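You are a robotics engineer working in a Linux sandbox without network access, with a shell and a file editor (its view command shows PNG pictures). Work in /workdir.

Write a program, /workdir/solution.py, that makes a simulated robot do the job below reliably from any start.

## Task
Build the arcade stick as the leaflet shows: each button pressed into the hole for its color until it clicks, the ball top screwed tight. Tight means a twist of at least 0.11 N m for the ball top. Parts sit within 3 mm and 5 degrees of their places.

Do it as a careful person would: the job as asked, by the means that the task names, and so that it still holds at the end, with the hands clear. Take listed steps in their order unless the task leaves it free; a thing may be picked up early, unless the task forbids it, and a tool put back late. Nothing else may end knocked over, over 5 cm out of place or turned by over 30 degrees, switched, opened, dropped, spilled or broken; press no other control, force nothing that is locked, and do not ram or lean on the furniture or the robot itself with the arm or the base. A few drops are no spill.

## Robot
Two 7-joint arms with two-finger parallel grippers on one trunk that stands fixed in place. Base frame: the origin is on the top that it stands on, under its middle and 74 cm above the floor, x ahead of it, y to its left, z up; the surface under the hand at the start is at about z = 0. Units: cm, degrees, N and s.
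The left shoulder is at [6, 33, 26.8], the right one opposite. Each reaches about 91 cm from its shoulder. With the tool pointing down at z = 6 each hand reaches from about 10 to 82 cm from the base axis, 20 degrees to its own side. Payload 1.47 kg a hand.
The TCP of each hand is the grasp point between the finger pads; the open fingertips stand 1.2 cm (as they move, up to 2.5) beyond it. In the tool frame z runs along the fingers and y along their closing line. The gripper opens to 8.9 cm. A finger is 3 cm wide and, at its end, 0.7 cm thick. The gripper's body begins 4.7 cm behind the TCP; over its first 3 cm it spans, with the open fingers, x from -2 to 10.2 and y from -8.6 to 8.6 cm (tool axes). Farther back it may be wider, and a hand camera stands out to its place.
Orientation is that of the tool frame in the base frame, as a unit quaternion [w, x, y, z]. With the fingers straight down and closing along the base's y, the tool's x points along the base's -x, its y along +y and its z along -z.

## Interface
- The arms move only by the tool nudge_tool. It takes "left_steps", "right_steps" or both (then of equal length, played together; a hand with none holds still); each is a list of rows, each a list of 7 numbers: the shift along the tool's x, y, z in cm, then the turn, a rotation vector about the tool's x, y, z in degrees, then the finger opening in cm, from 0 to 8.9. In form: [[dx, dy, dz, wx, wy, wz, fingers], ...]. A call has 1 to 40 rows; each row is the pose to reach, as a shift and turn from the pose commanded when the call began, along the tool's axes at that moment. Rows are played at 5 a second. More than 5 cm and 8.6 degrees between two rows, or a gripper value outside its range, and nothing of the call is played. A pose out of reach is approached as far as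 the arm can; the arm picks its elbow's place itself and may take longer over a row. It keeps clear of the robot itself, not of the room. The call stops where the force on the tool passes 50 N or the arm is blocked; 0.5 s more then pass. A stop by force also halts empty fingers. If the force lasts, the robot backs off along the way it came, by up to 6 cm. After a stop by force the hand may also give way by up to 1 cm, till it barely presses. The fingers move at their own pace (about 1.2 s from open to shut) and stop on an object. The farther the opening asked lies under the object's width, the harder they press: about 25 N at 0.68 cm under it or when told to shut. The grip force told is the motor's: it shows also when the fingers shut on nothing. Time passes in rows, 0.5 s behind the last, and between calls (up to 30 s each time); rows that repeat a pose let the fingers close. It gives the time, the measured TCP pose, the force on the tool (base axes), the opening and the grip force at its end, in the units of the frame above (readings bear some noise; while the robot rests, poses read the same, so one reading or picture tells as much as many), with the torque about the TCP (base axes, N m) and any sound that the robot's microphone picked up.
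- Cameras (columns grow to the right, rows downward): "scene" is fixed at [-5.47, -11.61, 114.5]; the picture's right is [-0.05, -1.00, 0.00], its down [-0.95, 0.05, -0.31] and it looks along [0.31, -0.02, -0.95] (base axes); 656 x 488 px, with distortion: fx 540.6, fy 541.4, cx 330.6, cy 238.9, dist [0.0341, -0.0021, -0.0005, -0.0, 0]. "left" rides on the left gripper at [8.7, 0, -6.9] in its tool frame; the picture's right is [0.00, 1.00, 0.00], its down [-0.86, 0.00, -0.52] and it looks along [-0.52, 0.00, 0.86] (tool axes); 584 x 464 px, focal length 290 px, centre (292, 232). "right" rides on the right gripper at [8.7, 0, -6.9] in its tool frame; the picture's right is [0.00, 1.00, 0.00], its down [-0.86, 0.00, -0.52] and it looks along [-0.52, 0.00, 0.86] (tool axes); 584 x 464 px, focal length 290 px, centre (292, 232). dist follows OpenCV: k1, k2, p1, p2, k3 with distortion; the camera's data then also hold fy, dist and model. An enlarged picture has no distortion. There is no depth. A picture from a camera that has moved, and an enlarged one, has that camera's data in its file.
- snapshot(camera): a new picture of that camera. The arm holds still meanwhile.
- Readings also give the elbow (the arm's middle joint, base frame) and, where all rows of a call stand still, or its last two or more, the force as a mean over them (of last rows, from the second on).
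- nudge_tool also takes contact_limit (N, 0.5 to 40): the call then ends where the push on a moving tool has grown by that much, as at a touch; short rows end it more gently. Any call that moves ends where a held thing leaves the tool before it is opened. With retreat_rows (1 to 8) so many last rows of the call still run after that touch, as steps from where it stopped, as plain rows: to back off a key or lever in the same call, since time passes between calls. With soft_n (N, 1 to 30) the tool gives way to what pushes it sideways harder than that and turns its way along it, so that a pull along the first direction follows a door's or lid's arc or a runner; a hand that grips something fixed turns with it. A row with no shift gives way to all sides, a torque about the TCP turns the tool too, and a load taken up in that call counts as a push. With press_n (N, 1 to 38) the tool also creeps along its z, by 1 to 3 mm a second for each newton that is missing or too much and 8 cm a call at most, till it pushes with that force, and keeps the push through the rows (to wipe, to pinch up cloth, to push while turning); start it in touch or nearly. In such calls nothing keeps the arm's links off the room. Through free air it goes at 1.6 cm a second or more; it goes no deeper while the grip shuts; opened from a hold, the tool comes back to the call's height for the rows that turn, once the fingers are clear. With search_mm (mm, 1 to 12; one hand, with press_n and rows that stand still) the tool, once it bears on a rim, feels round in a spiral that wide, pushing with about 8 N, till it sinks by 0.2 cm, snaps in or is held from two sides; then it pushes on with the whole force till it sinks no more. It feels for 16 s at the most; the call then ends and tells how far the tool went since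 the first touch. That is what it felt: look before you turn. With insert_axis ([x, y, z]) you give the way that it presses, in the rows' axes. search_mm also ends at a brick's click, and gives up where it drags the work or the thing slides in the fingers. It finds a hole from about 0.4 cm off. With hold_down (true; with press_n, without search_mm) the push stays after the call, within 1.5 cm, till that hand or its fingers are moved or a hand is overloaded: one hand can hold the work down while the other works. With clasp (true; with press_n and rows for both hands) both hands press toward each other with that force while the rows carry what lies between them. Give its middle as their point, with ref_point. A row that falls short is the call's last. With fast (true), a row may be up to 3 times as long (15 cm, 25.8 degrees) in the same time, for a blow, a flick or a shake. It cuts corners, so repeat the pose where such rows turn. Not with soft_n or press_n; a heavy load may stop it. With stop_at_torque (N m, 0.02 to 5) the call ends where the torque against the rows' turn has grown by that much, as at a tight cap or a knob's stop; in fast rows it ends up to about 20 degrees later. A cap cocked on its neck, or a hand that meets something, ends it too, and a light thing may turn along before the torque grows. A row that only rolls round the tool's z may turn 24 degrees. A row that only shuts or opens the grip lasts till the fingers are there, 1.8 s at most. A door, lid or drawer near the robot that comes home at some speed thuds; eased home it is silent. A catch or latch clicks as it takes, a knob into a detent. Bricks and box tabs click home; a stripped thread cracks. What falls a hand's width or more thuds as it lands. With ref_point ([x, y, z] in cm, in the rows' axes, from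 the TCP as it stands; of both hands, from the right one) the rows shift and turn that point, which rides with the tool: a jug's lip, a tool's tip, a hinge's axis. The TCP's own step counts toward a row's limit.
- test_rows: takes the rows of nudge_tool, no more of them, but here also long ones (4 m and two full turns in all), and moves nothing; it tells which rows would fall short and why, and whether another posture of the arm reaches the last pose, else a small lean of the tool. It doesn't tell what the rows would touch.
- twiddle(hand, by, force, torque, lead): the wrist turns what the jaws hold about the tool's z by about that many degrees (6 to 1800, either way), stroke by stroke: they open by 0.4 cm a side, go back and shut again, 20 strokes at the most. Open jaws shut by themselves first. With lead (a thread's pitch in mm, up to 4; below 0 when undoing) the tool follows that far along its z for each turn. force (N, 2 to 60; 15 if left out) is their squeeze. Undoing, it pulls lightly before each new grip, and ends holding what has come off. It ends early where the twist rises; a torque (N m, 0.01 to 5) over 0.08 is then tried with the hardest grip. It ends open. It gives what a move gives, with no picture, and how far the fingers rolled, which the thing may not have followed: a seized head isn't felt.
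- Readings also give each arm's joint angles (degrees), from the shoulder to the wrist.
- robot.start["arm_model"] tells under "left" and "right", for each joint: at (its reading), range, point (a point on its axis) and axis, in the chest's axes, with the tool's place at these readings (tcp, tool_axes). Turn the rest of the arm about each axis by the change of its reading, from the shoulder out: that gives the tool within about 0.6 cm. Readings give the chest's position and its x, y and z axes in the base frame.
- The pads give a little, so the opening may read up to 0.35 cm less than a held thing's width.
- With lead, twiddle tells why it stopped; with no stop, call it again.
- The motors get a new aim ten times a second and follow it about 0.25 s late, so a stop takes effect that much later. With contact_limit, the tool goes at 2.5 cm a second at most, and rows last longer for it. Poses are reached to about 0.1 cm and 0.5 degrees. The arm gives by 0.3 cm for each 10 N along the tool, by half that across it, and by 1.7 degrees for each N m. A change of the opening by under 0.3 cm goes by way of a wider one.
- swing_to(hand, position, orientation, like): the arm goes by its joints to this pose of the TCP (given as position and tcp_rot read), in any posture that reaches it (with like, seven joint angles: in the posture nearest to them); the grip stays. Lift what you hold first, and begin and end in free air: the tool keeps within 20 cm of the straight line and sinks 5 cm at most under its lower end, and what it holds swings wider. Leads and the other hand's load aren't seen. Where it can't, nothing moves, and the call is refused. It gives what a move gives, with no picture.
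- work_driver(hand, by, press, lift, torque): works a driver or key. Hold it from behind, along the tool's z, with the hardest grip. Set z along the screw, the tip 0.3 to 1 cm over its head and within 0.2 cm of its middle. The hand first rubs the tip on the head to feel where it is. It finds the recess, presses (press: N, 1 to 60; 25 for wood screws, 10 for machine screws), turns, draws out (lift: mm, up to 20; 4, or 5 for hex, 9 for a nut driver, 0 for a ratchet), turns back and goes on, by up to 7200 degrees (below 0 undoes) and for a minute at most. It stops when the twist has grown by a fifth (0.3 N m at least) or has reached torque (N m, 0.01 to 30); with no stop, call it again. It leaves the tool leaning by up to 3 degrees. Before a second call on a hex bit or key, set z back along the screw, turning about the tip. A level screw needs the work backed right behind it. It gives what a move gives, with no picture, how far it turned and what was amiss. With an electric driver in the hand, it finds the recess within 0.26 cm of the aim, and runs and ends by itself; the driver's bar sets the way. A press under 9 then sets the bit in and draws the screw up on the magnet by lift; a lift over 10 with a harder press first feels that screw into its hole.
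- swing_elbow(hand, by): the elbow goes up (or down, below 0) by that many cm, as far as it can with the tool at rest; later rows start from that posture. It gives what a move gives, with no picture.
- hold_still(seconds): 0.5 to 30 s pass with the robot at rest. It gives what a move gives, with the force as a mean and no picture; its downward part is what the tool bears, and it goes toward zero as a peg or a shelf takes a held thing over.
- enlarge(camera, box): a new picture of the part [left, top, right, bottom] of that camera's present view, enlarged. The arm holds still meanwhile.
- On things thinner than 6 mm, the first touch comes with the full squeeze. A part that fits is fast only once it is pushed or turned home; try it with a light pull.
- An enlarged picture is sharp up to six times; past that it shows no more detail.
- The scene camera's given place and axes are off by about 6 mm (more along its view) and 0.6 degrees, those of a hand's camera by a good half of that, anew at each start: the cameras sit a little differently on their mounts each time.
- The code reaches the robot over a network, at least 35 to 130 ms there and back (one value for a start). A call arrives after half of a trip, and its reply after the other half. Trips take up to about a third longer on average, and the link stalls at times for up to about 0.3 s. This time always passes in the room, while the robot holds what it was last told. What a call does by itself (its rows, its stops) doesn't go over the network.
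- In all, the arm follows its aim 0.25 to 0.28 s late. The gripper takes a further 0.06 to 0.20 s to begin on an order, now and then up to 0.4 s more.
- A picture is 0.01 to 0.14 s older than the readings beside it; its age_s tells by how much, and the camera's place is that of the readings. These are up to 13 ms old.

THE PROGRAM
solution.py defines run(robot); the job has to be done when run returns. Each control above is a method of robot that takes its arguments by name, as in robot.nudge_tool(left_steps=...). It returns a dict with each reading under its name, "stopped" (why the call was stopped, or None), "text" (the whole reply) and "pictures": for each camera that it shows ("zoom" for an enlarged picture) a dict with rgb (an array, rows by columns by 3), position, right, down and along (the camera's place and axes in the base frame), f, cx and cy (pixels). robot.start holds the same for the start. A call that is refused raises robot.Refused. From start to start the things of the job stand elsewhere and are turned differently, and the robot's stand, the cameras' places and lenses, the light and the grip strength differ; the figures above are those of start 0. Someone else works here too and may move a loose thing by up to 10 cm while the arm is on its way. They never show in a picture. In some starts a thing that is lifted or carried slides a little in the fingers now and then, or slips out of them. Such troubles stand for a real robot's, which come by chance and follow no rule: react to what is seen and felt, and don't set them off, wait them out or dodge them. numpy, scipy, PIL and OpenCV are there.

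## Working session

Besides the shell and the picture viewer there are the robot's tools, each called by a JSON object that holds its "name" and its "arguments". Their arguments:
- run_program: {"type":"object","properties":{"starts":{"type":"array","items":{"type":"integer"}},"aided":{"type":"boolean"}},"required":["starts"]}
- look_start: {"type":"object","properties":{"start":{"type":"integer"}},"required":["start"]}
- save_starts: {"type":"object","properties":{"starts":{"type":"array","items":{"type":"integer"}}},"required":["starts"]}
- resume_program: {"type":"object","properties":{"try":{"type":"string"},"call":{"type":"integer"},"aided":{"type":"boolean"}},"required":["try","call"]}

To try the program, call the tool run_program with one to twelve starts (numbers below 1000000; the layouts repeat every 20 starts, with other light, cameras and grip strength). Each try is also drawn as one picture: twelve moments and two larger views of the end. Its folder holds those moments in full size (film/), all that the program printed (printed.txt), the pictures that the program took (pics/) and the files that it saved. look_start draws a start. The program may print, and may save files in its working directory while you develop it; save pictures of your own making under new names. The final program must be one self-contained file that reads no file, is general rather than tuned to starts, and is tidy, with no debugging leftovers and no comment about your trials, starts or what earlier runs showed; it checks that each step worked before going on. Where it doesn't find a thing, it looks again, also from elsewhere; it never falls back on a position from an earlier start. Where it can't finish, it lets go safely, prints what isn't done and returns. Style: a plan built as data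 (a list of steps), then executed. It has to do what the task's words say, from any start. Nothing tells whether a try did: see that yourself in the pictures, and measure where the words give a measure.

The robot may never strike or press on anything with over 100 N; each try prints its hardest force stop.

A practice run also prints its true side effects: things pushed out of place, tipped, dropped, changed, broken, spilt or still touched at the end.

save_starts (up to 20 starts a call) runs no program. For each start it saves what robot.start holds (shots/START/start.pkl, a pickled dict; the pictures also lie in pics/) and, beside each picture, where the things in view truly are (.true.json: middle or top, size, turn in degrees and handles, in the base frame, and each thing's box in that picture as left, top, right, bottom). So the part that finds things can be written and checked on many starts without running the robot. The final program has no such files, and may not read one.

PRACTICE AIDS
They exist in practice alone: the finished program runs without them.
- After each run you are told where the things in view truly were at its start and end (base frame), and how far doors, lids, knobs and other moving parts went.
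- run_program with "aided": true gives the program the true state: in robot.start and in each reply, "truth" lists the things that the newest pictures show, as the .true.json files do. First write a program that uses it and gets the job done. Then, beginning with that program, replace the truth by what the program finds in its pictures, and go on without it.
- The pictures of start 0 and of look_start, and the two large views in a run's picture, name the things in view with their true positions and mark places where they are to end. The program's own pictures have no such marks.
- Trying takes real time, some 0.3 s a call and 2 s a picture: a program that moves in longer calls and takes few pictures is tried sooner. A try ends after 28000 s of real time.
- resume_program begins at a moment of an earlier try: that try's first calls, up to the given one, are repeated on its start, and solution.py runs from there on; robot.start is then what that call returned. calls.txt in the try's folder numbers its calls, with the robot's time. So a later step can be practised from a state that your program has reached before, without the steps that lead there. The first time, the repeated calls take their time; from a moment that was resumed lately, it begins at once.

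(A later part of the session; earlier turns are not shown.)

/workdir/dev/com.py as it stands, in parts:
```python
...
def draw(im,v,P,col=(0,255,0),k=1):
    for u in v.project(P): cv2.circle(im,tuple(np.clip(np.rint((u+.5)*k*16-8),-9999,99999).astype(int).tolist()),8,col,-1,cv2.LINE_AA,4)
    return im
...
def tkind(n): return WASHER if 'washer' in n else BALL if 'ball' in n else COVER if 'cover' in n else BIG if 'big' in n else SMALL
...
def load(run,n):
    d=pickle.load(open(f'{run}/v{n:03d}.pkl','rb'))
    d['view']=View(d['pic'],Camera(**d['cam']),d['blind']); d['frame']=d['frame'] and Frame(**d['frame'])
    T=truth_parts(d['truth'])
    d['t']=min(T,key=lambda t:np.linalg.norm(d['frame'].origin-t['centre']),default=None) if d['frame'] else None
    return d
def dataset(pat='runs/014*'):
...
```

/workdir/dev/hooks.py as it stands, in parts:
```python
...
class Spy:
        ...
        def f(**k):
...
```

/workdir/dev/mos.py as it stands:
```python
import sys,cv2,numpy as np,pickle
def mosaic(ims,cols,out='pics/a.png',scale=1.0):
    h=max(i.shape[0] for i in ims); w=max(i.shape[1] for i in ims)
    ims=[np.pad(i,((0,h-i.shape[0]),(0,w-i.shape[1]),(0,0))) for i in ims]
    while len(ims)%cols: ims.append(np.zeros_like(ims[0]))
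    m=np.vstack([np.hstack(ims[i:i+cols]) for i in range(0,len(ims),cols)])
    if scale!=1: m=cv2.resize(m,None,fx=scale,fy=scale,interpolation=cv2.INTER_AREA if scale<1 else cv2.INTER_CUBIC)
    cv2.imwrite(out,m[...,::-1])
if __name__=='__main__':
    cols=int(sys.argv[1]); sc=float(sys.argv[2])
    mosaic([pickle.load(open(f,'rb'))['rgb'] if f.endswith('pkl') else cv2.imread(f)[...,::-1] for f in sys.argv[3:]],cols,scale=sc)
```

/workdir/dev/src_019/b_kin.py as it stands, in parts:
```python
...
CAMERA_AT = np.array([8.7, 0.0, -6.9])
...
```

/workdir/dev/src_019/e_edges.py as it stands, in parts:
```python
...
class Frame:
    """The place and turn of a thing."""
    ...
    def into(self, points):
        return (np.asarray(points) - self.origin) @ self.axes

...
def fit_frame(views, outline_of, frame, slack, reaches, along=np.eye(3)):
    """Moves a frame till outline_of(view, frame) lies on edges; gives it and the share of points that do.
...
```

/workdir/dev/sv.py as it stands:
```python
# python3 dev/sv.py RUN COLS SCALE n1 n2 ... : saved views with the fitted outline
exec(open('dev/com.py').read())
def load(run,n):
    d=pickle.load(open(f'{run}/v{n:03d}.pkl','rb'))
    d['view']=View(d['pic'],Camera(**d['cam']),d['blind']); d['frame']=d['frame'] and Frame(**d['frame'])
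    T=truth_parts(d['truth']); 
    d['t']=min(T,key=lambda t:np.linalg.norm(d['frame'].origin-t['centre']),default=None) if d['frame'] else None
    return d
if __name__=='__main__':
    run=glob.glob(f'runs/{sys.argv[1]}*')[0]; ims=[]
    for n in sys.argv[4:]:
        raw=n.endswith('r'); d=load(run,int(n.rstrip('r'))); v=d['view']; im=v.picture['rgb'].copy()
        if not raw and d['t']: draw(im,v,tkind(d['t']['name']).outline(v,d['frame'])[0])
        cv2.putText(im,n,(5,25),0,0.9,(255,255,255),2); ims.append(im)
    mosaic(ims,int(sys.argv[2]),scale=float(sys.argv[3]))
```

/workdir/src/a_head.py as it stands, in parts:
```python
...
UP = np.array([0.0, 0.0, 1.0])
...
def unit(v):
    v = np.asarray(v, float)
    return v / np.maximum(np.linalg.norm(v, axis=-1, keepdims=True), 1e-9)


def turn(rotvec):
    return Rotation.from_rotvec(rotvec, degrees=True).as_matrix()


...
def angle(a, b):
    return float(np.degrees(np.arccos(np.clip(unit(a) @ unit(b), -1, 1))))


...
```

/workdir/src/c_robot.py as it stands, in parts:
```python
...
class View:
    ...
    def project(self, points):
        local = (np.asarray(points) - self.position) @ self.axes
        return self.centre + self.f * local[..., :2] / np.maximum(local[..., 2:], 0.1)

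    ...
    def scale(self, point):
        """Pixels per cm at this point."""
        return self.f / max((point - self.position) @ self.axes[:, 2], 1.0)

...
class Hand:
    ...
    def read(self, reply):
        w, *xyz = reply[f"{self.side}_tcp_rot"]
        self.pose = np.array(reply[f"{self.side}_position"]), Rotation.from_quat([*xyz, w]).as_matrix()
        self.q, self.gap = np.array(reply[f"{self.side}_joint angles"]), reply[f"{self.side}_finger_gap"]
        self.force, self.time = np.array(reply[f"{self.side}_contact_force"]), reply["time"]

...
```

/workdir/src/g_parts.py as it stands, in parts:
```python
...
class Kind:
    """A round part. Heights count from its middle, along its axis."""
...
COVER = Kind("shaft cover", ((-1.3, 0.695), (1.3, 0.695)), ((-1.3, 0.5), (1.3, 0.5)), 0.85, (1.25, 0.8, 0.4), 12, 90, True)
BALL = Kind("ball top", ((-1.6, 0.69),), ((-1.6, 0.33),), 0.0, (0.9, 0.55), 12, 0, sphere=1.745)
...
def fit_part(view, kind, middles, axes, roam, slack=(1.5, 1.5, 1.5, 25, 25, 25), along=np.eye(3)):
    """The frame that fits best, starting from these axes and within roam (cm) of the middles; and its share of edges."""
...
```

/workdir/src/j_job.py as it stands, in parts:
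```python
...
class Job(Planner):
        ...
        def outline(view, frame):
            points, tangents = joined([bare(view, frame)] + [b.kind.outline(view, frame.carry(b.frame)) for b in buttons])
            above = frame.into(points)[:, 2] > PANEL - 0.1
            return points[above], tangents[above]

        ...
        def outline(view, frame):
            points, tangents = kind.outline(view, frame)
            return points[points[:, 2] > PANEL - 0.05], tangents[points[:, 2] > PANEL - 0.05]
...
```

```bash
cd /workdir && grep -n "shaft cover on the shaft" runs/021_start112/log.txt; awk '/shaft cover on the shaft/{f=1} f' runs/021_start112/log.txt | head -40; echo ......; awk '/^810\/637/{f=1} f' runs/021_start112/log.txt | head -50
```

```text
159:663/480 shaft cover on the shaft 
234:810/637 shaft cover on the shaft 
663/480 shaft cover on the shaft 
667/484   examine red [19.86 20.93  1.4 ] shaft cover red 0.98 tilt 89 ERR [-0.   -0.04 -0.06] shaft cover T90 #54
681/491   again [0.05 0.08 0.01] 0.91 tilt 89 ERR [ 0.05  0.04 -0.05] shaft cover T90 #55
685/493   pick right 16.0 lean 1 [-0.02 -0.05  0.02] [  75.6   32.7    0.7  107.1    0.9   40.4 -108.6] 
687/494   grip 1.4 [-0.02 -0.05  0.02] 
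697/500     refused swing_to it found no way there; nothing moved 
697/501     refused swing_to it found no way there; nothing moved 
699/503     refused swing_to it found no way there; nothing moved 
699/504     refused swing_to it found no way there; nothing moved 
701/506     refused swing_to it found no way there; nothing moved 
701/507     refused swing_to it found no way there; nothing moved 
702/509     refused swing_to it found no way there; nothing moved 
702/510     refused swing_to it found no way there; nothing moved 
707/516   load [-0.28  0.04  0.37] 97.7 0.75 0.82 1.4 tilt 30 ERR [-0.15  0.24 -0.4 ] shaft cover T24 #56
713/518   down [ 37.2 -26.4   0.9] 22 lean 76 [-0.02 -0.   -0.28] [-0.2  0.8 -0.8] right [ -15.2   46.8    1.1  104.    29.8  100.9 -164.6] 
723/526   examine red [ 37.48 -26.77   2.23] shaft cover red 0.97 tilt 1 ERR [-0.04  0.11  0.05] shaft cover T0 #57
730/532   again [0.03 0.03 0.07] 0.96 tilt 1 ERR [-0.01  0.13  0.12] shaft cover T0 #58
734/534   pick right 1.1 lean 0 [-0.01 -0.02  0.02] [ 11.7  -5.1  -0.8 159.1  -0.1  26.  -79.1] 
735/535   grip 1.41 [-0.02 -0.02  0.09] 
744/540   case [0.06 0.03 0.01] 0.75 
744/541   load [-0.16 -0.05  0.07] 0.7 0.77 0.79 1.41 tilt 1 ERR [0.03 0.01 0.04] shaft cover T0 #59
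745/543   case [0.04 0.02 0.  ] 0.77 
745/544   load [-0.18 -0.03  0.08] 0.9 0.77 0.79 1.41 tilt 1 ERR [0.02 0.01 0.01] shaft cover T1 #60
751/546   lead 3.0 1.3 True [ 0.01  0.03 -1.3 ] [ 56.4  10.9   3.6 123.2  -2.   46.5 121.4] 
752/548   case [ 0.05  0.06 -0.01] 0.76 
752/549   load [-0.19 -0.06  0.08] 0.7 0.73 0.77 1.41 tilt 0 ERR [-0.02  0.03 -0.01] shaft cover T1 #61
758/551   lead 3.0 1.28 True [ 0.    0.04 -1.28] [ 56.2  10.9   3.8 123.2  -2.1  46.5 121.4] 
759/553   case [0.06 0.04 0.01] 0.79 
759/554   load [-0.77 -0.06  0.63] -11.8 0.65 0.8 1.41 tilt 12 ERR [-0.21  0.5  -0.5 ] shaft cover T1 #62
759/554   ! it has shifted in the fingers 
761/558   case [0.05 0.04 0.02] 0.75 
761/559   load [-0.11 -0.03  0.02] 0.7 0.7 0.71 1.41 tilt 13 ERR [ 0.   -0.01  0.04] shaft cover T12 #63
761/559   ! it has shifted in the fingers 
764/563   case [0.03 0.05 0.01] 0.75 
764/564   load [-0.14  0.02 -0.05] 1.3 0.7 0.75 1.41 tilt 1 ERR [ 0.08 -0.06  0.18] shaft cover T1 #64
765/566   case [ 0.06  0.06 -0.01] 0.78 
765/567   load [-0.78 -0.09  0.65] -11.6 0.64 0.79 1.41 tilt 13 ERR [-0.22  0.55 -0.49] shaft cover T1 #65
765/567   ! it has shifted in the fingers 
768/571   case [0.05 0.05 0.01] 0.74 
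768/572   load [-0.12 -0.04 -0.02] 1.0 0.73 0.71 1.41 tilt 13 ERR [ 0.09 -0.08  0.06] shaft cover T12 #66
......
810/637 shaft cover on the shaft 
815/642   examine red [ 32.33 -21.7    2.25] shaft cover red 0.86 tilt 1 ERR [0.05 0.03 0.09] shaft cover T0 #81
821/648   again [-0.    0.04 -0.04] 0.89 tilt 1 ERR [0.04 0.07 0.06] shaft cover T0 #82
825/650   pick right 0.5 lean 0 [ 0.01  0.02 -0.  ] [ 21.7 -11.5   1.7 165.8   0.9  25.8  67.5] 
827/651   grip 1.4 [ 0.01  0.03 -0.  ] 
833/657   case [0.06 0.02 0.  ] 0.75 
833/658   load [-0.06 -0.05  0.08] 0.4 0.7 0.74 1.4 tilt 1 ERR [-0.03  0.11 -0.07] shaft cover T0 #83
835/660   case [0.02 0.04 0.01] 0.76 
835/661   load [-0.12 -0.03  0.15] 0.3 0.77 0.79 1.4 tilt 0 ERR [-0.04  0.17 -0.09] shaft cover T1 #84
843/663   lead 3.0 2.98 False [-0.01  0.04 -2.98] [ 54.6  12.5   5.4 124.5  -2.4  43.2 121.8] 
851/669   case [ 0.02  0.06 -0.01] 0.81 
851/670   seat [ 0.01  0.   -0.02] 0.84 tilt 0 ERR [-0.04  0.08 -0.03] shaft cover T0 #85
851/670 ball top screwed tight 
854/674   examine red [16.64 33.32  1.4 ] ball top red 1.0 tilt 0 ERR [-0.03  0.15 -0.02] ball top T0 #86
871/682   bore 74 0 1.0 [-0.57 -0.69  0.45] 0.05 tilt 74 ERR [-0.08 -0.03 -0.08] ball top T0 #87
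875/686   bore 74 90 1.0 [-0.58 -0.74 -0.35] 0.05 tilt 74 ERR [-0.04 -0.01 -0.12] ball top T0 #88
879/690   bore 74 120 0.99 [ 0.25 -0.39  0.89] 0.06 tilt 74 ERR [-0.07 -0.01 -0.15] ball top T0 #89
886/695   bore 74 -90 0.94 [0.89 0.3  0.33] 0.05 tilt 74 ERR [-0.05 -0.06 -0.18] ball top T0 #90
906/704   bore 4 -5 1.0 [-0.12 -0.96 -0.27] 0.01 tilt 4 ERR [-0.07  0.07 -0.11] ball top T0 #91
917/710   again [ 0.02 -0.03 -0.06] 1.0 tilt 0 ERR [-0.01  0.12 -0.08] ball top T0 #92
921/712   pick right 5.4 lean -15 [ 0.1  -0.1  -0.01] [75.5 57.2  0.4 63.1 15.9 64.4 68.1] 
923/713   grip 3.41 [ 0.1  -0.11 -0.01] 
930/718   case [ 0.04  0.05 -0.01] 0.77 
930/719   load [-0.05 -0.02  0.06] -15.2 0.9 0.9 3.41 tilt 0 ERR [ 0.05  0.07 -0.05] ball top T0 #93
931/721   case [0.04 0.07 0.01] 0.76 
931/722   load [-0.07 -0.02  0.02] -15.2 0.89 0.89 3.41 tilt 0 ERR [ 0.03  0.08 -0.08] ball top T0 #94
934/724   lead 0.4 0.29 True [-0.01  0.01 -0.29] [ 56.2   4.9   0.  133.4  20.8  33.5 114.6] 
1007/732   twiddle None [30.26  8.54 11.92] 940.0 None 5.08 
1070/733   twiddle None [30.28  8.46 11.82] 890.0 None 5.08 
1108/734     call twiddle the twist at the wrist rose to the torque asked for None 
1108/734   twiddle the twist at the wrist rose to the torque asked for [30.23  8.53 11.74] 309.0 None 5.08 
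1114/739   case [-0.01  0.03  0.04] 0.8 
1114/740   seat [ 0.02  0.04 -0.  ] 0.99 tilt 0 ERR [-0.07  0.09  0.02] ball top T0 #95
1122/744 END real 1598 cpu 133 
```

```bash
cd /workdir && python dev/sv.py 021_start112 3 0.7 60 61 62 60r 61r 62r
```

```text
(no output)
```

View /workdir/pics/a.png

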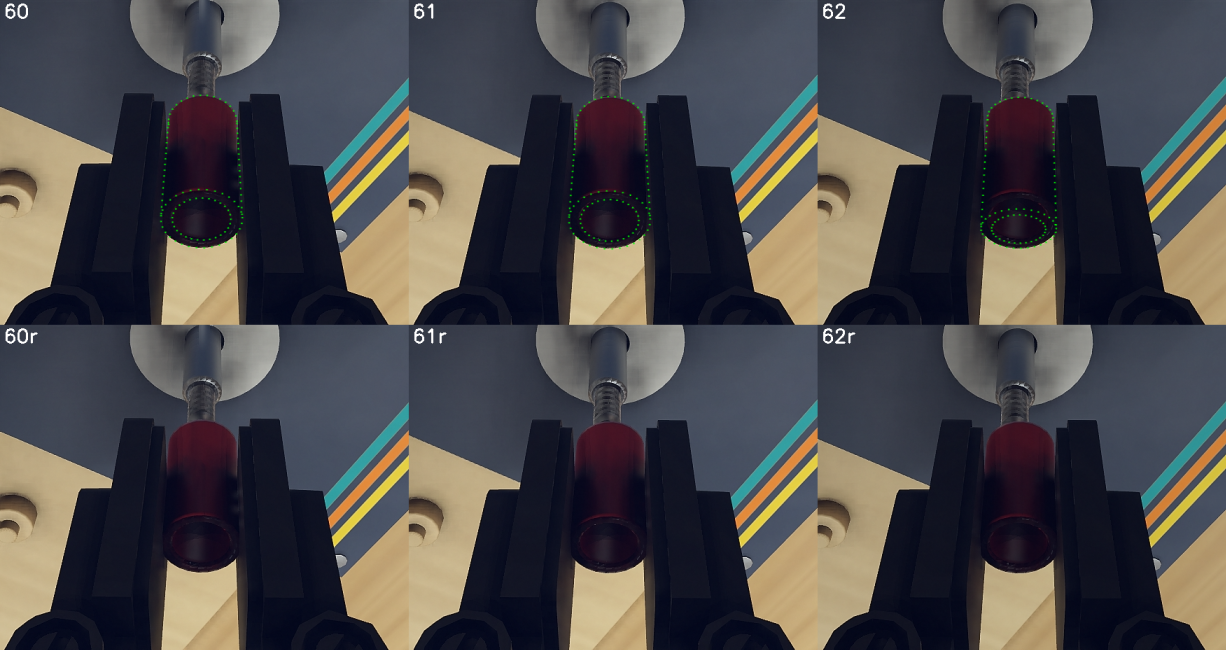

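```bash
cd /workdir && for d in runs/02[01]_* runs/019_*; do echo -n "$d: "; awk '/dust washer on the shaft/{f=1} /shaft cover on the shaft/{printf " | "} /ball top screwed/{printf " || "} f && /lead/{printf "%s/%s ", $3,$4} f && /!/{printf "! "}' $d/log.txt | cut -c1-200; echo; done | grep -v '^$'; cat dev/com.py
```

```text
runs/020_start101: 2.8/2.83  | 3.0/3.04  || 0.4/0.32 
runs/020_start103: ! ! ! ! ! ! ! ! ! ! ! ! ! ! ! ! ! ! ! ! ! ! ! ! ! ! ! ! ! ! ! ! ! ! ! ! ! 
runs/020_start104: 2.8/2.77  | 3.0/1.22 3.0/2.93  || 0.4/0.1 0.4/0.09 0.4/0.14 0.4/0.33 
runs/020_start105: 2.8/2.82  | ! ! 3.0/3.05  || 0.4/0.06 0.4/0.08 0.4/0.02 0.4/0.29 
runs/020_start106: 2.8/2.37 2.8/1.34 2.8/1.38 2.8/1.23 ! 1.5/1.45  | 3.0/1.3 3.0/3.01  || 0.4/0.29 
runs/020_start108: 2.8/2.76  | 3.0/1.35 3.0/3.02  || 0.4/0.33 
runs/020_start111: 2.8/2.75  | 3.0/1.42 3.0/2.97  || 0.4/0.34 
runs/020_start112: 2.8/2.78  | ! 3.0/2.97  || 0.4/0.32 
runs/020_start113: 2.8/2.77  | 
runs/020_start114: 2.8/2.88  | 3.0/3.05  || 0.4/0.34 
runs/020_start117: 2.8/2.83  | 3.0/1.24 3.0/1.26 3.0/1.32 3.0/0.15 3.0/0.2 3.0/2.97  || 0.4/0.29 
runs/020_start119: 2.8/2.89  | 3.0/2.98  || 0.4/0.33 
runs/021_start100: 2.8/2.8  | 3.0/1.35 3.0/1.41 3.0/1.41 3.0/1.26  || 0.4/0.24 
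runs/021_start101: 2.8/1.32 2.8/1.39 2.8/2.12 2.8/1.23 ! 1.5/1.45  | 3.0/3.03  || 0.4/0.26 
runs/021_start103: 2.8/2.83  | ! ! ! ! ! ! ! 3.0/2.98  || 0.4/0.32 
runs/021_start107: 2.8/2.37 2.8/1.38 2.8/2.73  | 3.0/3.06  || 0.4/0.35 
runs/021_start110: 2.8/2.81  | 3.0/3.09  || 0.4/0.35 
runs/021_start112: 2.8/2.81  | 3.0/1.3 3.0/1.28 ! ! ! ! ! ! ! ! ! ! !  | 3.0/2.98  || 0.4/0.29 
runs/021_start113: 2.8/1.39 2.8/2.78  | ! ! ! ! 3.0/3.02  || 0.4/0.35 
runs/021_start115: 2.8/2.84  | 3.0/2.95  || 0.4/0.35 
runs/021_start116: 2.8/2.82  | 3.0/1.3 3.0/1.34 3.0/1.22 3.0/1.22  || 0.4/0.15 
runs/021_start118: 2.8/1.32 2.8/1.34 2.8/1.37 2.8/1.28  | ! ! ! 3.0/2.99  || 0.4/0.28 
runs/021_start123: 2.8/1.38 2.8/2.87  | 3.0/3.07  || 0.4/0.34 
runs/021_start133: 2.8/2.75  | 3.0/2.96  || 0.4/0.29 
runs/019_start41: 2.8/2.81  | 3.0/2.91  || 0.4/0.05 0.4/0.3 
runs/019_start42: 2.8/1.44 2.8/2.77  | 3.0/2.98  || 0.4/0.34 
runs/019_start47: 2.8/2.76  | 3.0/3.05  || 0.4/0.34 
runs/019_start49: 2.8/2.78  | 3.0/2.98  || 0.4/0.31 
runs/019_start50: 2.8/1.39 2.8/2.78  | 3.0/1.41 3.0/1.34 3.0/2.94  || 0.4/0.21 
runs/019_start63: 2.8/2.81  | 3.0/2.97  || 0.4/0.34 
import sys,pickle,glob,time,json
sys.path.insert(0,'dev')
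from mos import mosaic
for f in sorted(glob.glob('src/*.py')): exec(compile(open(f).read(),f,'exec'))
np.set_printoptions(precision=2,suppress=True,linewidth=200)
PAL=np.array([(0,190,190),(0,170,0),(255,255,0),(255,120,0),(255,0,0),(150,0,220),(0,60,255),(255,255,255),(150,120,80),(0,0,0),(120,120,120)],np.uint8)
SURV=sorted(glob.glob('runs/01[01]_start*/survey.pkl'),key=lambda f:int(f.split('start')[1].split('/')[0]))
def survey(f):
    o,t,s=pickle.load(open(f,'rb'))
    T={(x['name'],tuple(x['centre'])):x for x in t if 'centre' in x}
    C={k:Camera() for k in SIDES}
    V=[View(v['pic'],C[v['side']],v['blind']) for v in o]
    for c in C.values(): balance(c,[v for v in V if v.camera is c])
    V=[v.renewed() for v in V]
    return V,list(T.values()),s
def labels(v): 
    a=PAL[v.colours]; a[v.open_view==0]=(a[v.open_view==0]*.5+np.array([0,50,80])).astype(np.uint8); return a

def draw(im,v,P,col=(0,255,0),k=1):
    for u in v.project(P): cv2.circle(im,tuple(np.clip(np.rint((u+.5)*k*16-8),-9999,99999).astype(int).tolist()),8,col,-1,cv2.LINE_AA,4)
    return im
def calibrated():
    return [([View(p,Camera(**c),b) for p,c,b in V],T,Frame(**c)) for V,T,c in pickle.load(open('dev/calib.pkl','rb'))]
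def truth_parts(T):
    return [t for t in T if any(k in t['name'] for k in('button','ball','cover','washer')) and 'board' not in t['name']]
def tcolour(n): return 'white' if 'washer' in n else 'red' if ('ball' in n or 'cover' in n) else n.split()[1]
def tkind(n): return WASHER if 'washer' in n else BALL if 'ball' in n else COVER if 'cover' in n else BIG if 'big' in n else SMALL
def make_room(V,c):
    R=Room([np.array([6,33.,0]),np.array([6,-33.,0])]); R.case=c; R.leaflet,_=find_leaflet(V); R.furnish(V); R.notice(V); return R
class FakeRobot:
    def __init__(s,n=0): s.start=pickle.load(open(f'shots/{n}/start.pkl','rb'))
def truth_frame(t):
    k=tkind(t['name']); c=np.array(t['centre'],float); ti=t['tilt']
    ax=UP if ti==0 else np.cos(np.radians(ti))*UP+np.sin(np.radians(ti))*heading(t['yaw']+90)
    if k is BALL: c=c-.1*ax
    return Frame(c,upright_to(ax))
def pic(f):
    d=json.load(open(f[:-4]+'.json')); d={k:(np.array(v) if isinstance(v,list) else v) for k,v in d.items()}
    d['rgb']=cv2.imread(f)[...,::-1].copy(); return d
def own_blind(p,gap=8.9):
    ax=np.column_stack([p['right'],p['down'],p['along']]) @ np.array([[0,1,0],[-0.8564,0,-0.5162],[-0.5162,0,0.8564]])
    return placed(hand_balls(gap),p['position']-ax@CAMERA_AT,ax)
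def run_views(run,n=14):
    fs=[f for f in sorted(glob.glob(run+'/pics/*.png'),key=lambda f:int(f.split('/')[-1].split('_')[0])) if '/000_' not in f][:n]
    C={k:Camera() for k in SIDES}
    return [View(pic(f),C[f.split('_')[-1][:-4]],own_blind(pic(f),8.9 if i<8 else 4.9)) for i,f in enumerate(fs)],C
def load(run,n):
    d=pickle.load(open(f'{run}/v{n:03d}.pkl','rb'))
    d['view']=View(d['pic'],Camera(**d['cam']),d['blind']); d['frame']=d['frame'] and Frame(**d['frame'])
    T=truth_parts(d['truth'])
    d['t']=min(T,key=lambda t:np.linalg.norm(d['frame'].origin-t['centre']),default=None) if d['frame'] else None
    return d
def dataset(pat='runs/014*'):
    out=[]
    for run in sorted(glob.glob(pat)):
        for f in sorted(glob.glob(run+'/v*.pkl')):
            d=load(run,int(f[-7:-4])); d['id']=run.split('start')[1]+'#'+str(int(f[-7:-4])); d['run']=run
            if d['t'] and np.linalg.norm(d['frame'].origin-d['t']['centre'])>2: d['t']=None
            out.append(d)
    return out
```

```bash
cd /workdir && grep -B12 -A14 "did not slide" runs/021_start101/log.txt | cut -c1-170; for s in 103 113 118; do echo == $s; grep -B1 shifted runs/021_start$s/log.txt | grep load | cut -c1-150; done
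```

```text
799/569   case [-0.07 -0.02  0.01] 0.73 
799/570   load [0.04 0.06 0.03] 0.1 0.9 0.92 3.81 tilt 0 ERR [-0.03  0.01 -0.03] dust washer T0 #64
806/572   lead 2.8 2.12 True [ 0.05  0.03 -2.12] [ 59.1   6.2   4.9 134.4  -0.9  39.  -10.5] 
807/574   case [-0.09 -0.02  0.02] 0.72 
807/575   load [0.04 0.05 0.04] 0.1 0.9 0.92 3.81 tilt 0 ERR [-0.1   0.07 -0.02] dust washer T0 #65
812/577   lead 2.8 1.23 True [-0.06 -0.01 -1.23] [ 58.8   5.5   5.4 133.5  -1.2  40.9 -10.1] 
820/583   case [-0.07 -0.05 -0.01] 0.77 
820/584   seat [ 0.01 -0.    1.93] 0.35 tilt 0 ERR [-0.06 -0.02 -0.28] dust washer T31 #66
826/587   case [-0.07 -0.04  0.01] 0.8 
826/588   seat [ 0.   -0.01 -0.08] 0.52 tilt 0 ERR [-0.08 -0.01 -2.27] dust washer T31 #67
831/591   case [-0.09 -0.05 -0.01] 0.77 
831/592   seat [0.01 0.   1.88] 0.32 tilt 0 ERR [-0.08 -0.02 -0.33] dust washer T31 #68
831/592   ! it did not slide down the shaft 
835/596   examine white [25.26 -6.33  7.4 ] dust washer white 1.0 tilt 36 ERR [-0.09 -0.04 -0.06] dust washer T31 #69
840/602   again [ 0.    0.05 -0.  ] 0.85 tilt 32 ERR [-0.09  0.01 -0.06] dust washer T31 #70
844/604   pick left 1.7 lean -21 [ 0.1   0.04 -0.01] [ 67.5  17.6   3.  116.3 -15.1  63.7 -28.6] 
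847/605   grip 3.74 [ 0.05 -0.05  0.01] 
853/611   case [-0.09 -0.   -0.02] 0.69 
853/612   load [-0.08  0.06  0.06] 11.2 0.67 0.91 3.74 tilt 5 ERR [-0.02  0.12 -0.18] dust washer T6 #71
854/614   case [-0.09 -0.02 -0.01] 0.74 
854/615   load [-0.09  0.07  0.07] 11.2 0.68 0.92 3.74 tilt 0 ERR [-0.01  0.07 -0.1 ] dust washer T2 #72
860/617   lead 1.5 1.45 True [ 0.01  0.04 -1.45] [ 56.1   0.    7.7 145.1   3.5  23.3 -29.9] 
868/623   case [-0.1  -0.05  0.01] 0.79 
868/624   seat [-0.    0.01 -0.03] 0.84 tilt 0 ERR [-0.11 -0.01 -0.02] dust washer T0 #73
868/624 shaft cover on the shaft 
872/628   examine red [37.97 12.5   1.4 ] shaft cover red 0.82 tilt 91 ERR [-0.06  0.06 -0.11] shaft cover T90 #74
882/634   again [-0.06 -0.05  0.08] 0.88 tilt 91 ERR [-0.12  0.01 -0.02] shaft cover T90 #75
== 103
876/601   load [-0.52 -0.    0.46] -10.9 0.71 0.77 1.35 tilt 12 ERR [-0.15  0.39 -0.42] shaft cover T1 #63
879/609   load [-0.17 -0.05  0.13] -1.6 0.64 0.71 1.35 tilt 1 ERR [ 0.03  0.02 -0.08] shaft cover T3 #65
883/617   load [-0.48 -0.05  0.43] -10.2 0.71 0.77 1.35 tilt 10 ERR [-0.15  0.31 -0.38] shaft cover T0 #67
887/625   load [-0.1  -0.02  0.08] -0.6 0.7 0.71 1.35 tilt 2 ERR [-0.01 -0.01 -0.08] shaft cover T2 #69
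890/633   load [-0.5  -0.07  0.44] -10.6 0.73 0.81 1.35 tilt 11 ERR [-0.16  0.37 -0.4 ] shaft cover T0 #71
892/638   load [ 0.35 -0.01 -0.44] 7.9 0.67 0.73 1.35 tilt 19 ERR [ 0.15 -0.51  0.3 ] shaft cover T11 #72
895/643   load [-0.3  -0.01  0.3 ] -4.3 0.7 0.77 1.35 tilt 12 ERR [-0.11  0.14 -0.28] shaft cover T8 #73
== 113
802/565   load [-0.55 -0.11  0.5 ] -12.3 0.75 0.86 1.34 tilt 12 ERR [-0.12  0.58 -0.47] shaft cover T0 #64
805/570   load [-0.08 -0.19 -0.02] -0.1 0.79 0.75 1.34 tilt 12 ERR [ 0.06  0.07 -0.01] shaft cover T12 #65
809/578   load [-0.62 -0.11  0.47] -12.0 0.74 0.84 1.34 tilt 12 ERR [-0.17  0.51 -0.52] shaft cover T0 #67
812/583   load [-0.07 -0.13  0.06] -0.1 0.76 0.72 1.34 tilt 12 ERR [ 0.14  0.13 -0.02] shaft cover T12 #68
== 118
1002/682   load [ 0.42 -0.06 -0.35] 8.4 0.69 0.78 1.33 tilt 7 ERR [ 0.02 -0.47  0.46] shaft cover T1 #73
1005/687   load [-0.4  -0.02  0.36] -6.4 0.67 0.75 1.33 tilt 15 ERR [-0.05  0.32 -0.4 ] shaft cover T8 #74
1010/695   load [-0.04  0.01  0.03] 1.7 0.71 0.69 1.33 tilt 1 ERR [ 0.02 -0.09 -0.04] shaft cover T1 #76
```

```bash
cd /workdir && nproc && cat > dev/t40.py <<'EOF'
exec(open('dev/com.py').read())
from multiprocessing import Pool
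D=[d for d in dataset('runs/021*') if d['t'] and 'cover' in d['t']['name'] and d['tag'] in('examine','again','load')]
print(len(D),{k:sum(d['tag']==k for d in D) for k in('examine','again','load')})
def ev(p):
    r,h,b,ch=p
    prof=((-h,r),(h,r)) if not ch else ((-h,r-ch),(-h+ch,r),(h-ch,r),(h,r-ch))
    K=Kind("c",prof,((-h,b),(h,b)),0.85,(1,),12,90,True)
    out={'examine':[], 'load':[]}; dep={'examine':[], 'load':[]}
    for d in D:
        v=d['view']; f=Frame(np.array(d['t']['centre'],float),d['frame'].axes if d['t']['tilt']>2 else np.eye(3))
        s=v.scale(f.origin)
        fr,sh=fit_frame([v],K.outline,f,(.3,.3,.3,3,3,3),np.maximum(np.array((0.25,0.18,0.12,0.08,0.06,0.05))*s,2))
        k='load' if d['tag']=='load' else 'examine'
        out[k].append(sh); dep[k].append((fr.origin-f.origin)@unit(f.origin-v.position))
    return p,[round(float(np.mean(x)),3) for x in out.values()],[round(float(np.median(x)),2) for x in dep.values()]
P=[(r,h,b,0) for r in(.64,.66,.68,.695) for h in(1.3,1.34) for b in(.46,.5)]
with Pool(4) as pool:
    for x in pool.imap(ev,P): print(x)
EOF
OMP_NUM_THREADS=1 python dev/t40.py; python - <<'EOF'
import pickle
d=pickle.load(open('/workdir/runs/021_start112/v060.pkl','rb'))
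print([t for t in d['truth'] if 'cover' in t['name'] or 'washer' in t['name']])
EOF
```

```text
2
112 {'examine': 19, 'again': 15, 'load': 78}
((0.64, 1.3, 0.46, 0), [0.591, 0.605], [-0.53, -0.44])
((0.64, 1.3, 0.5, 0), [0.618, 0.72], [-0.54, -0.45])
((0.64, 1.34, 0.46, 0), [0.593, 0.577], [-0.51, -0.34])
((0.64, 1.34, 0.5, 0), [0.618, 0.679], [-0.48, -0.35])
((0.66, 1.3, 0.46, 0), [0.665, 0.646], [-0.46, -0.23])
((0.66, 1.3, 0.5, 0), [0.71, 0.708], [-0.52, -0.24])
((0.66, 1.34, 0.46, 0), [0.637, 0.618], [-0.36, -0.1])
((0.66, 1.34, 0.5, 0), [0.68, 0.696], [-0.44, -0.12])
((0.68, 1.3, 0.46, 0), [0.758, 0.659], [-0.2, -0.06])
((0.68, 1.3, 0.5, 0), [0.84, 0.684], [-0.28, -0.08])
((0.68, 1.34, 0.46, 0), [0.732, 0.637], [-0.18, 0.07])
((0.68, 1.34, 0.5, 0), [0.836, 0.684], [-0.21, 0.06])
((0.695, 1.3, 0.46, 0), [0.767, 0.626], [0.04, 0.04])
((0.695, 1.3, 0.5, 0), [0.881, 0.654], [-0.04, 0.05])
((0.695, 1.34, 0.46, 0), [0.744, 0.633], [0.06, 0.13])
((0.695, 1.34, 0.5, 0), [0.88, 0.664], [0.02, 0.15])
[{'name': 'dust washer', 'centre': [30.3, 8.5, 5.7], 'size': [3.8, 3.6, 0.2], 'yaw': 76.0, 'tilt': 0, 'foot_top_z': [5.6, 5.8]}, {'name': 'shaft cover', 'centre': [30.2, 8.6, 11.2], 'size': [1.4, 1.3, 2.6], 'yaw': 145.0, 'tilt': 1, 'foot_top_z': [9.9, 12.5]}]
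```

```bash
cd /workdir && cat > dev/t41.py <<'EOF'
exec(open('dev/com.py').read())
ims=[]
for run,n in(('runs/021_start112',60),('runs/021_start113',64),('runs/021_start118',73)):
    d=load(run,n); v=d['view']; f=Frame(np.array(d['t']['centre'],float),np.eye(3))
    fr,sh=fit_frame([v],COVER.outline,f,(.1,.1,.1,1,1,1),np.array((0.25,0.18,0.12,0.08,0.08))*v.scale(f.origin))
    im=((v.picture['rgb']/255.)**.5*255).astype(np.uint8)
    im=cv2.resize(im,None,fx=2,fy=2,interpolation=cv2.INTER_CUBIC)
    a=im.copy(); draw(a,v,COVER.outline(v,fr)[0],k=2)
    c=(v.project(f.origin)*2).astype(int)
    print(sh,fr.origin-f.origin,v.scale(f.origin))
    ims+=[np.vstack([x[c[1]-260:c[1]+280,c[0]-220:c[0]+220] for x in(im,a)])]
cv2.imwrite('pics/a.png',np.hstack(ims)[...,::-1])
EOF
python dev/t41.py
```

```text
0.7589285714285714 [ 0.    0.05 -0.03] 76.41068409929713
0.7142857142857143 [ 0.11  0.13 -0.01] 77.04613245512664
0.6428571428571429 [ 0.02 -0.03  0.01] 76.45271086790558
```

View /workdir/pics/a.png

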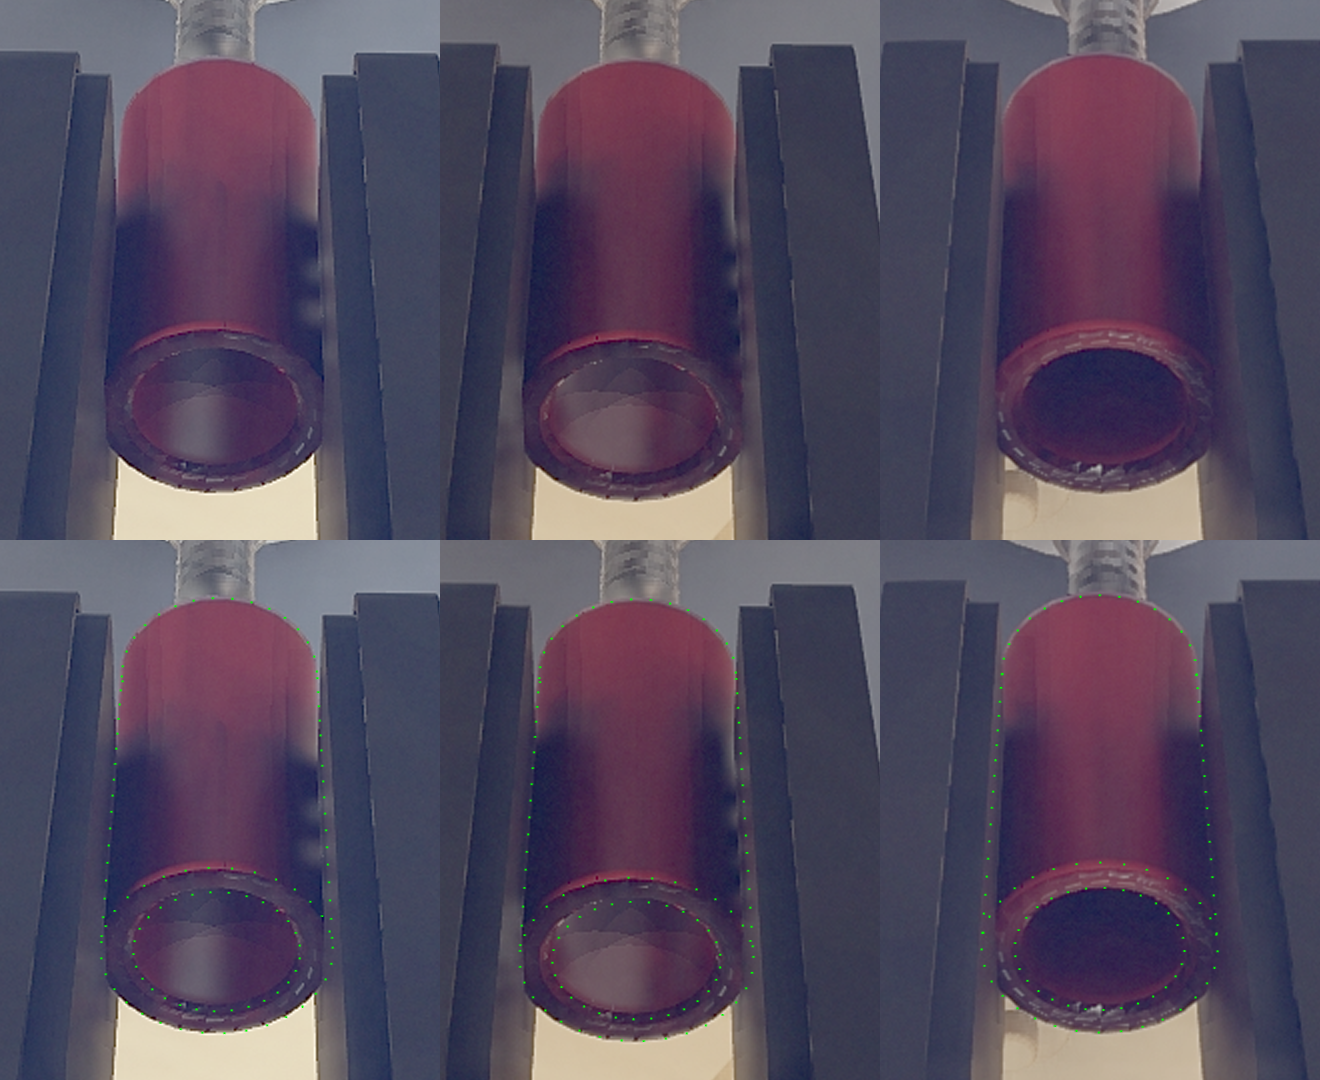

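```bash
cd /workdir && cat > dev/t42.py <<'EOF'
exec(open('dev/com.py').read())
from multiprocessing import Pool
from types import SimpleNamespace as NS
D=[d for d in dataset('runs/02[01]*') if d['t'] and d['tag']=='load' and d['t']['tilt']<=1]
rng=np.random.default_rng(0)
by={}
for d in D: by.setdefault(tkind(d['t']['name']).name,[]).append(d)
D=[]
for k,v in by.items(): D+=[v[i] for i in rng.permutation(len(v))[:(70 if 'cover' in k else 20)]]
def tool_of(p):
    ax=np.column_stack([p['right'],p['down'],p['along']]) @ np.array([[0,1,0],[-0.8564,0,-0.5162],[-0.5162,0,0.8564]])
    ax=Rotation.from_matrix(ax).as_matrix()
    return Frame(p['position']-ax@CAMERA_AT,ax)
def est(d,margin,pitch0,slide):
    v=d['view']; tool=tool_of(v.picture); kind=tkind(d['t']['name']); gap=float(d['a'][-1])
    c=np.array(d['t']['centre'],float)+(.1*-UP if kind is BALL else 0)
    R=turn(tool.axes[:,1]*pitch0); g=c+kind.grip*UP
    middle=g+R@(c-g)+slide*UP; axis=R@UP
    def outline(view,frame):
        p,t=kind.outline(view,frame); k=np.abs(tool.into(p)[:,1])<gap/2-margin
        return p[k],t[k]
    K=NS(outline=outline,sphere=kind.sphere)
    middles = middle + np.arange(-1.0, 0.55, 0.1)[:, None] * UP
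    axes = [turn(tool.axes[:, 1] * pitch) @ axis for pitch in ([0] if kind.sphere else range(-60, 61, 4))]
    slid = fit_part(v, K, middles, [axis], 0.1, (0.1, 0.1, 0.1, 1, 1.5, 1), tool.axes)
    turned = fit_part(v, K, middles[::5], axes, 1.2, (1, 0.3, 1, 2, 10, 2), tool.axes)
    frame, share = turned if turned[1] > slid[1] + 0.06 else slid
    ax=frame.axes[:,2]*np.sign(frame.axes[2,2])
    e=(frame.origin-kind.foot*ax-(c-kind.foot*UP))@tool.axes
    return kind.name,e,angle(ax,UP),share,turned[1]>slid[1]+.06
def job(a): return est(D[a[0]],*a[1:])
with Pool(2) as pool:
  for pitch0,slide in((0,0),(15,0.3)):
    for margin in(-9,0.05,0.12):
        R=pool.map(job,[(i,margin,pitch0*(-1)**i,slide) for i in range(len(D))])
        print('pitch',pitch0,'margin',margin)
        for k in by:
            r=[x for x in R if x[0]==k]; E=np.abs([x[1] for x in r]); T=np.array([x[2] for x in r])
            print(f"   {k:13s} n={len(r)} med",np.median(E,0),'p90',np.percentile(E,90,axis=0),'max',E.max(0),'tilt',np.percentile(T,[50,90,100]).round(1),'share',np.percentile([x[3] for x in r],[0,50]),'turned',sum(x[4] for x in r),flush=True)
EOF
time OMP_NUM_THREADS=1 timeout 570 python dev/t42.py
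```

```text
pitch 0 margin -9
   small button  n=20 med [0.04 0.04 0.03] p90 [0.07 0.1  0.07] max [0.14 0.11 0.1 ] tilt [0.3 0.5 0.9] share [0.69 0.78] turned 0
   big button    n=20 med [0.07 0.06 0.03] p90 [0.12 0.11 0.07] max [0.13 0.15 0.18] tilt [0.2 0.5 2.2] share [0.58 0.78] turned 0
   dust washer   n=20 med [0.05 0.02 0.07] p90 [0.08 0.1  0.13] max [0.09 0.15 0.17] tilt [0.4 0.8 1.4] share [0.81 0.88] turned 0
   shaft cover   n=70 med [0.06 0.05 0.06] p90 [0.17 0.12 0.38] max [0.33 0.18 0.5 ] tilt [ 0.3 10.5 13.1] share [0.62 0.77] turned 10
   ball top      n=20 med [0.03 0.04 0.03] p90 [0.08 0.12 0.06] max [0.1  0.13 0.08] tilt [0. 0. 0.] share [0.76 0.88] turned 0
pitch 0 margin 0.05
   small button  n=20 med [0.03 0.04 0.03] p90 [0.08 0.1  0.07] max [0.15 0.11 0.09] tilt [0.3 0.5 0.8] share [0.69 0.8 ] turned 0
   big button    n=20 med [0.06 0.06 0.03] p90 [0.12 0.11 0.05] max [0.13 0.15 0.08] tilt [0.2 0.5 0.9] share [0.61 0.8 ] turned 0
   dust washer   n=20 med [0.04 0.02 0.05] p90 [0.07 0.1  0.1 ] max [0.1  0.15 0.16] tilt [0.3 0.7 0.9] share [0.86 0.93] turned 1
   shaft cover   n=70 med [0.06 0.04 0.04] p90 [0.1  0.12 0.13] max [0.36 0.18 0.5 ] tilt [ 0.4  1.8 13.3] share [0.61 0.77] turned 18
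   ball top      n=20 med [0.02 0.04 0.04] p90 [0.08 0.12 0.06] max [0.1  0.13 0.08] tilt [0. 0. 0.] share [0.89 0.96] turned 0
pitch 0 margin 0.12
   small button  n=20 med [0.04 0.04 0.03] p90 [0.07 0.1  0.07] max [0.15 0.11 0.1 ] tilt [0.3 0.5 0.9] share [0.68 0.82] turned 0
   big button    n=20 med [0.07 0.06 0.03] p90 [0.12 0.11 0.05] max [0.13 0.15 0.1 ] tilt [0.2 0.5 0.9] share [0.63 0.81] turned 0
   dust washer   n=20 med [0.05 0.02 0.05] p90 [0.07 0.1  0.1 ] max [0.09 0.15 0.16] tilt [0.4 0.8 1.3] share [0.87 0.93] turned 0
   shaft cover   n=70 med [0.06 0.04 0.04] p90 [0.11 0.12 0.14] max [1.18 0.17 1.24] tilt [ 0.3  1.5 36.4] share [0.59 0.76] turned 19
   ball top      n=20 med [0.02 0.04 0.04] p90 [0.08 0.12 0.06] max [0.09 0.13 0.08] tilt [0. 0. 0.] share [0.96 1.  ] turned 0
pitch 15 margin -9
   small button  n=20 med [0.06 0.04 0.05] p90 [0.13 0.1  0.09] max [0.16 0.11 0.12] tilt [0.3 6.7 7.7] share [0.68 0.76] turned 20
   big button    n=20 med [0.06 0.06 0.04] p90 [0.13 0.11 0.14] max [0.24 0.15 0.25] tilt [0.4 5.5 6.5] share [0.56 0.78] turned 20
   dust washer   n=20 med [0.05 0.02 0.06] p90 [0.1 0.1 0.1] max [0.12 0.16 0.11] tilt [0.3 0.6 1. ] share [0.83 0.89] turned 20
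   shaft cover   n=70 med [0.08 0.05 0.07] p90 [0.27 0.13 0.44] max [0.61 0.18 1.61] tilt [ 0.8 12.  35.6] share [0.65 0.78] turned 69
   ball top      n=20 med [0.4  0.04 0.06] p90 [0.44 0.12 0.16] max [0.5  0.13 0.21] tilt [15. 15. 15.] share [0.76 0.89] turned 0
pitch 15 margin 0.05
   small button  n=20 med [0.05 0.04 0.05] p90 [0.11 0.1  0.1 ] max [0.16 0.11 0.18] tilt [0.3 5.3 6.6] share [0.67 0.79] turned 20
   big button    n=20 med [0.06 0.06 0.03] p90 [0.12 0.11 0.11] max [0.13 0.15 0.26] tilt [0.3 5.3 5.8] share [0.57 0.8 ] turned 20
   dust washer   n=20 med [0.04 0.02 0.03] p90 [0.09 0.1  0.07] max [0.12 0.15 0.07] tilt [0.3 0.7 0.9] share [0.88 0.94] turned 20
   shaft cover   n=70 med [0.06 0.04 0.04] p90 [0.28 0.12 0.42] max [0.58 0.17 0.78] tilt [ 0.8  8.3 14.9] share [0.49 0.78] turned 69
   ball top      n=20 med [0.4  0.04 0.07] p90 [0.44 0.12 0.16] max [0.49 0.13 0.21] tilt [15. 15. 15.] share [0.88 0.97] turned 0
pitch 15 margin 0.12
   small button  n=20 med [0.06 0.04 0.05] p90 [0.11 0.1  0.11] max [0.16 0.11 0.16] tilt [0.3 5.3 6.7] share [0.68 0.8 ] turned 20
   big button    n=20 med [0.06 0.06 0.03] p90 [0.13 0.11 0.11] max [0.16 0.15 0.26] tilt [0.3 1.1 5.8] share [0.58 0.82] turned 20
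   dust washer   n=20 med [0.04 0.02 0.03] p90 [0.09 0.1  0.06] max [0.13 0.16 0.12] tilt [0.3 0.7 0.9] share [0.88 0.94] turned 20
   shaft cover   n=70 med [0.06 0.04 0.04] p90 [0.31 0.12 0.21] max [1.12 0.23 1.61] tilt [ 0.7 11.7 47.3] share [0.61 0.77] turned 69
   ball top      n=20 med [0.4  0.04 0.07] p90 [0.44 0.12 0.16] max [0.49 0.13 0.21] tilt [15. 15. 15.] share [0.95 1.  ] turned 0
real	2m4.322s
user	3m35.559s
sys	0m5.361s
```

```bash
cd /workdir && python - <<'EOF'
import glob,re,numpy as np
n=0
for f in sorted(glob.glob('runs/01[5-9]_*/log.txt')+glob.glob('runs/02*/log.txt')):
    L=open(f).read().split('\n'); last=''
    for l in L:
        if ' pick ' in l: last=l; 
        if ' load ' in l and 'ERR' in l:
            v=[np.array(x.split(),float) for x in re.findall(r'\[([^\]]*)\]',l)]
            n+=1
            lean=float(l.split(']')[1].split()[0]); pl=float(last.split('lean')[1].split()[0])
            if np.linalg.norm(v[0])>0.35 and np.linalg.norm(v[1])<0.33: print(f.split('/')[1],'picklean',pl,l[:130])
print(n)
EOF
```

```text
016_start67 picklean 10.0 247/176   load [-0.07  0.02  0.41] 11.1 0.83 2.68 tilt 1 ERR [-0.1   0.07  0.04] small white button T0 #16
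016_start71 picklean -21.0 894/685   load [-0.43  0.1   0.2 ] -21.5 0.79 1.41 tilt 21 ERR [0.06 0.07 0.02] shaft cover T21 #84
016_start78 picklean 0.0 894/715   load [-0.61  0.04  0.72] -0.7 0.76 1.33 tilt 5 ERR [ 0.02 -0.07  0.06] shaft cover T6 #99
016_start78 picklean 0.0 961/774   load [ 0.04 -0.04 -0.52] 0.0 0.85 3.36 tilt 0 ERR [ 0.05 -0.    0.  ] ball top T3 #110
018_start41 picklean 0.0 1032/637   load [ 0.02 -0.06  0.44] 0.2 0.84 0.84 3.3 tilt 1 ERR [ 0.02  0.02 -0.02] big orange button T1 #62
018_start41 picklean 0.0 1033/640   load [-0.01 -0.05  0.42] 0.1 0.85 0.86 3.3 tilt 0 ERR [-0.02  0.02 -0.01] big orange button T0 #63
018_start44 picklean 0.0 353/239   load [ 0.13 -0.08  0.36] 0.1 0.8 0.83 3.28 tilt 0 ERR [-0.1   0.01 -0.  ] big orange button T0 #23
018_start44 picklean 0.0 355/242   load [ 0.13 -0.06  0.35] 0.2 0.85 0.85 3.28 tilt 0 ERR [-0.05 -0.05 -0.03] big orange button T0 #24
018_start44 picklean 0.0 402/277   load [ 0.07 -0.14  0.34] 0.2 0.79 0.79 3.27 tilt 0 ERR [-0.14 -0.08 -0.05] big yellow button T0 #28
018_start63 picklean -23.0 754/450   load [-0.94 -0.06  0.22] 55.5 0.47 0.9 2.69 tilt 4 ERR [ 0.01  0.05 -0.11] small white button T4 #34
018_start67 picklean -15.0 618/436   load [ 0.19 -0.03  0.3 ] -15.0 0.85 0.85 3.29 tilt 0 ERR [-0.06  0.11 -0.02] big orange button T0 #47
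019_start42 picklean -13.0 172/100   load [-0.39 -0.01  0.28] 69.4 0.77 0.77 2.7 tilt 12 ERR [0.03 0.14 0.12] small white button T12 #6
019_start42 picklean 0.0 352/235   load [0.02 0.01 0.36] -0.4 0.84 0.84 2.66 tilt 0 ERR [ 0.04 -0.03  0.01] small white button T0 #22
019_start49 picklean 0.0 457/333   load [0.03 0.01 0.38] 0.2 0.88 0.89 3.32 tilt 0 ERR [-0.07 -0.02 -0.01] big yellow button T0 #35
019_start49 picklean 0.0 459/336   load [0.03 0.04 0.36] 0.2 0.87 0.86 3.32 tilt 0 ERR [-0.09  0.04  0.  ] big yellow button T0 #36
020_start101 picklean -24.0 703/512   load [-0.1  -0.04 -0.6 ] 75.9 0.51 0.86 3.29 tilt 16 ERR [0.11 0.   0.04] big orange button T16 #53
020_start101 picklean -24.0 707/517   load [-0.09 -0.1  -0.58] 76.0 0.52 0.78 3.29 tilt 12 ERR [0.1  0.02 0.06] big orange button T12 #54
020_start105 picklean -10.0 794/597   load [-0.22  0.11  0.38] -11.4 0.71 0.8 1.38 tilt 10 ERR [-0.09  0.23 -0.17] shaft cover T11 #67
020_start113 picklean 0.0 1530/788   load [-0.07  0.02  0.4 ] -0.3 0.78 0.74 2.67 tilt 0 ERR [0.03 0.01 0.05] small red button T0 #33
020_start113 picklean 0.0 4136/2070   load [ 0.04 -0.03  0.41] -0.3 0.78 0.77 2.65 tilt 0 ERR [-0.01  0.01 -0.01] small red button T0 #68
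020_start113 picklean 0.0 6748/3323   load [0.03 0.   0.55] -1.0 0.88 0.87 3.27 tilt 1 ERR [ 0.    0.07 -0.05] big yellow button T1 #99
020_start119 picklean 0.0 560/360   load [ 0.03 -0.09  0.38] 0.0 0.83 0.83 3.29 tilt 0 ERR [-0.04 -0.01 -0.06] big purple button T0 #37
020_start119 picklean 0.0 562/363   load [ 0.05 -0.07  0.38] -0.1 0.84 0.85 3.29 tilt 0 ERR [-0.07 -0.07 -0.02] big purple button T0 #38
020_start119 picklean 0.0 568/368   load [ 0.02 -0.08  0.39] -0.0 0.83 0.82 3.29 tilt 0 ERR [-0.1  -0.06 -0.07] big purple button T0 #39
021_start113 picklean 0.0 266/169   load [ 0.01 -0.05  0.35] 0.3 0.89 0.91 2.69 tilt 0 ERR [-0.07  0.05  0.08] small white button T1 #15
021_start113 picklean 0.0 268/172   load [ 0.04 -0.07  0.4 ] 0.3 0.89 0.75 2.69 tilt 0 ERR [-0.07  0.06  0.07] small white button T0 #16
021_start118 picklean 0.0 753/498   load [-0.09  0.02  0.63] 0.3 0.8 0.8 3.29 tilt 0 ERR [-0.1   0.01  0.03] big yellow button T0 #48
021_start118 picklean 0.0 755/501   load [-0.08 -0.    0.61] 0.3 0.83 0.83 3.29 tilt 0 ERR [-0.1   0.08 -0.04] big yellow button T0 #49
1957
```

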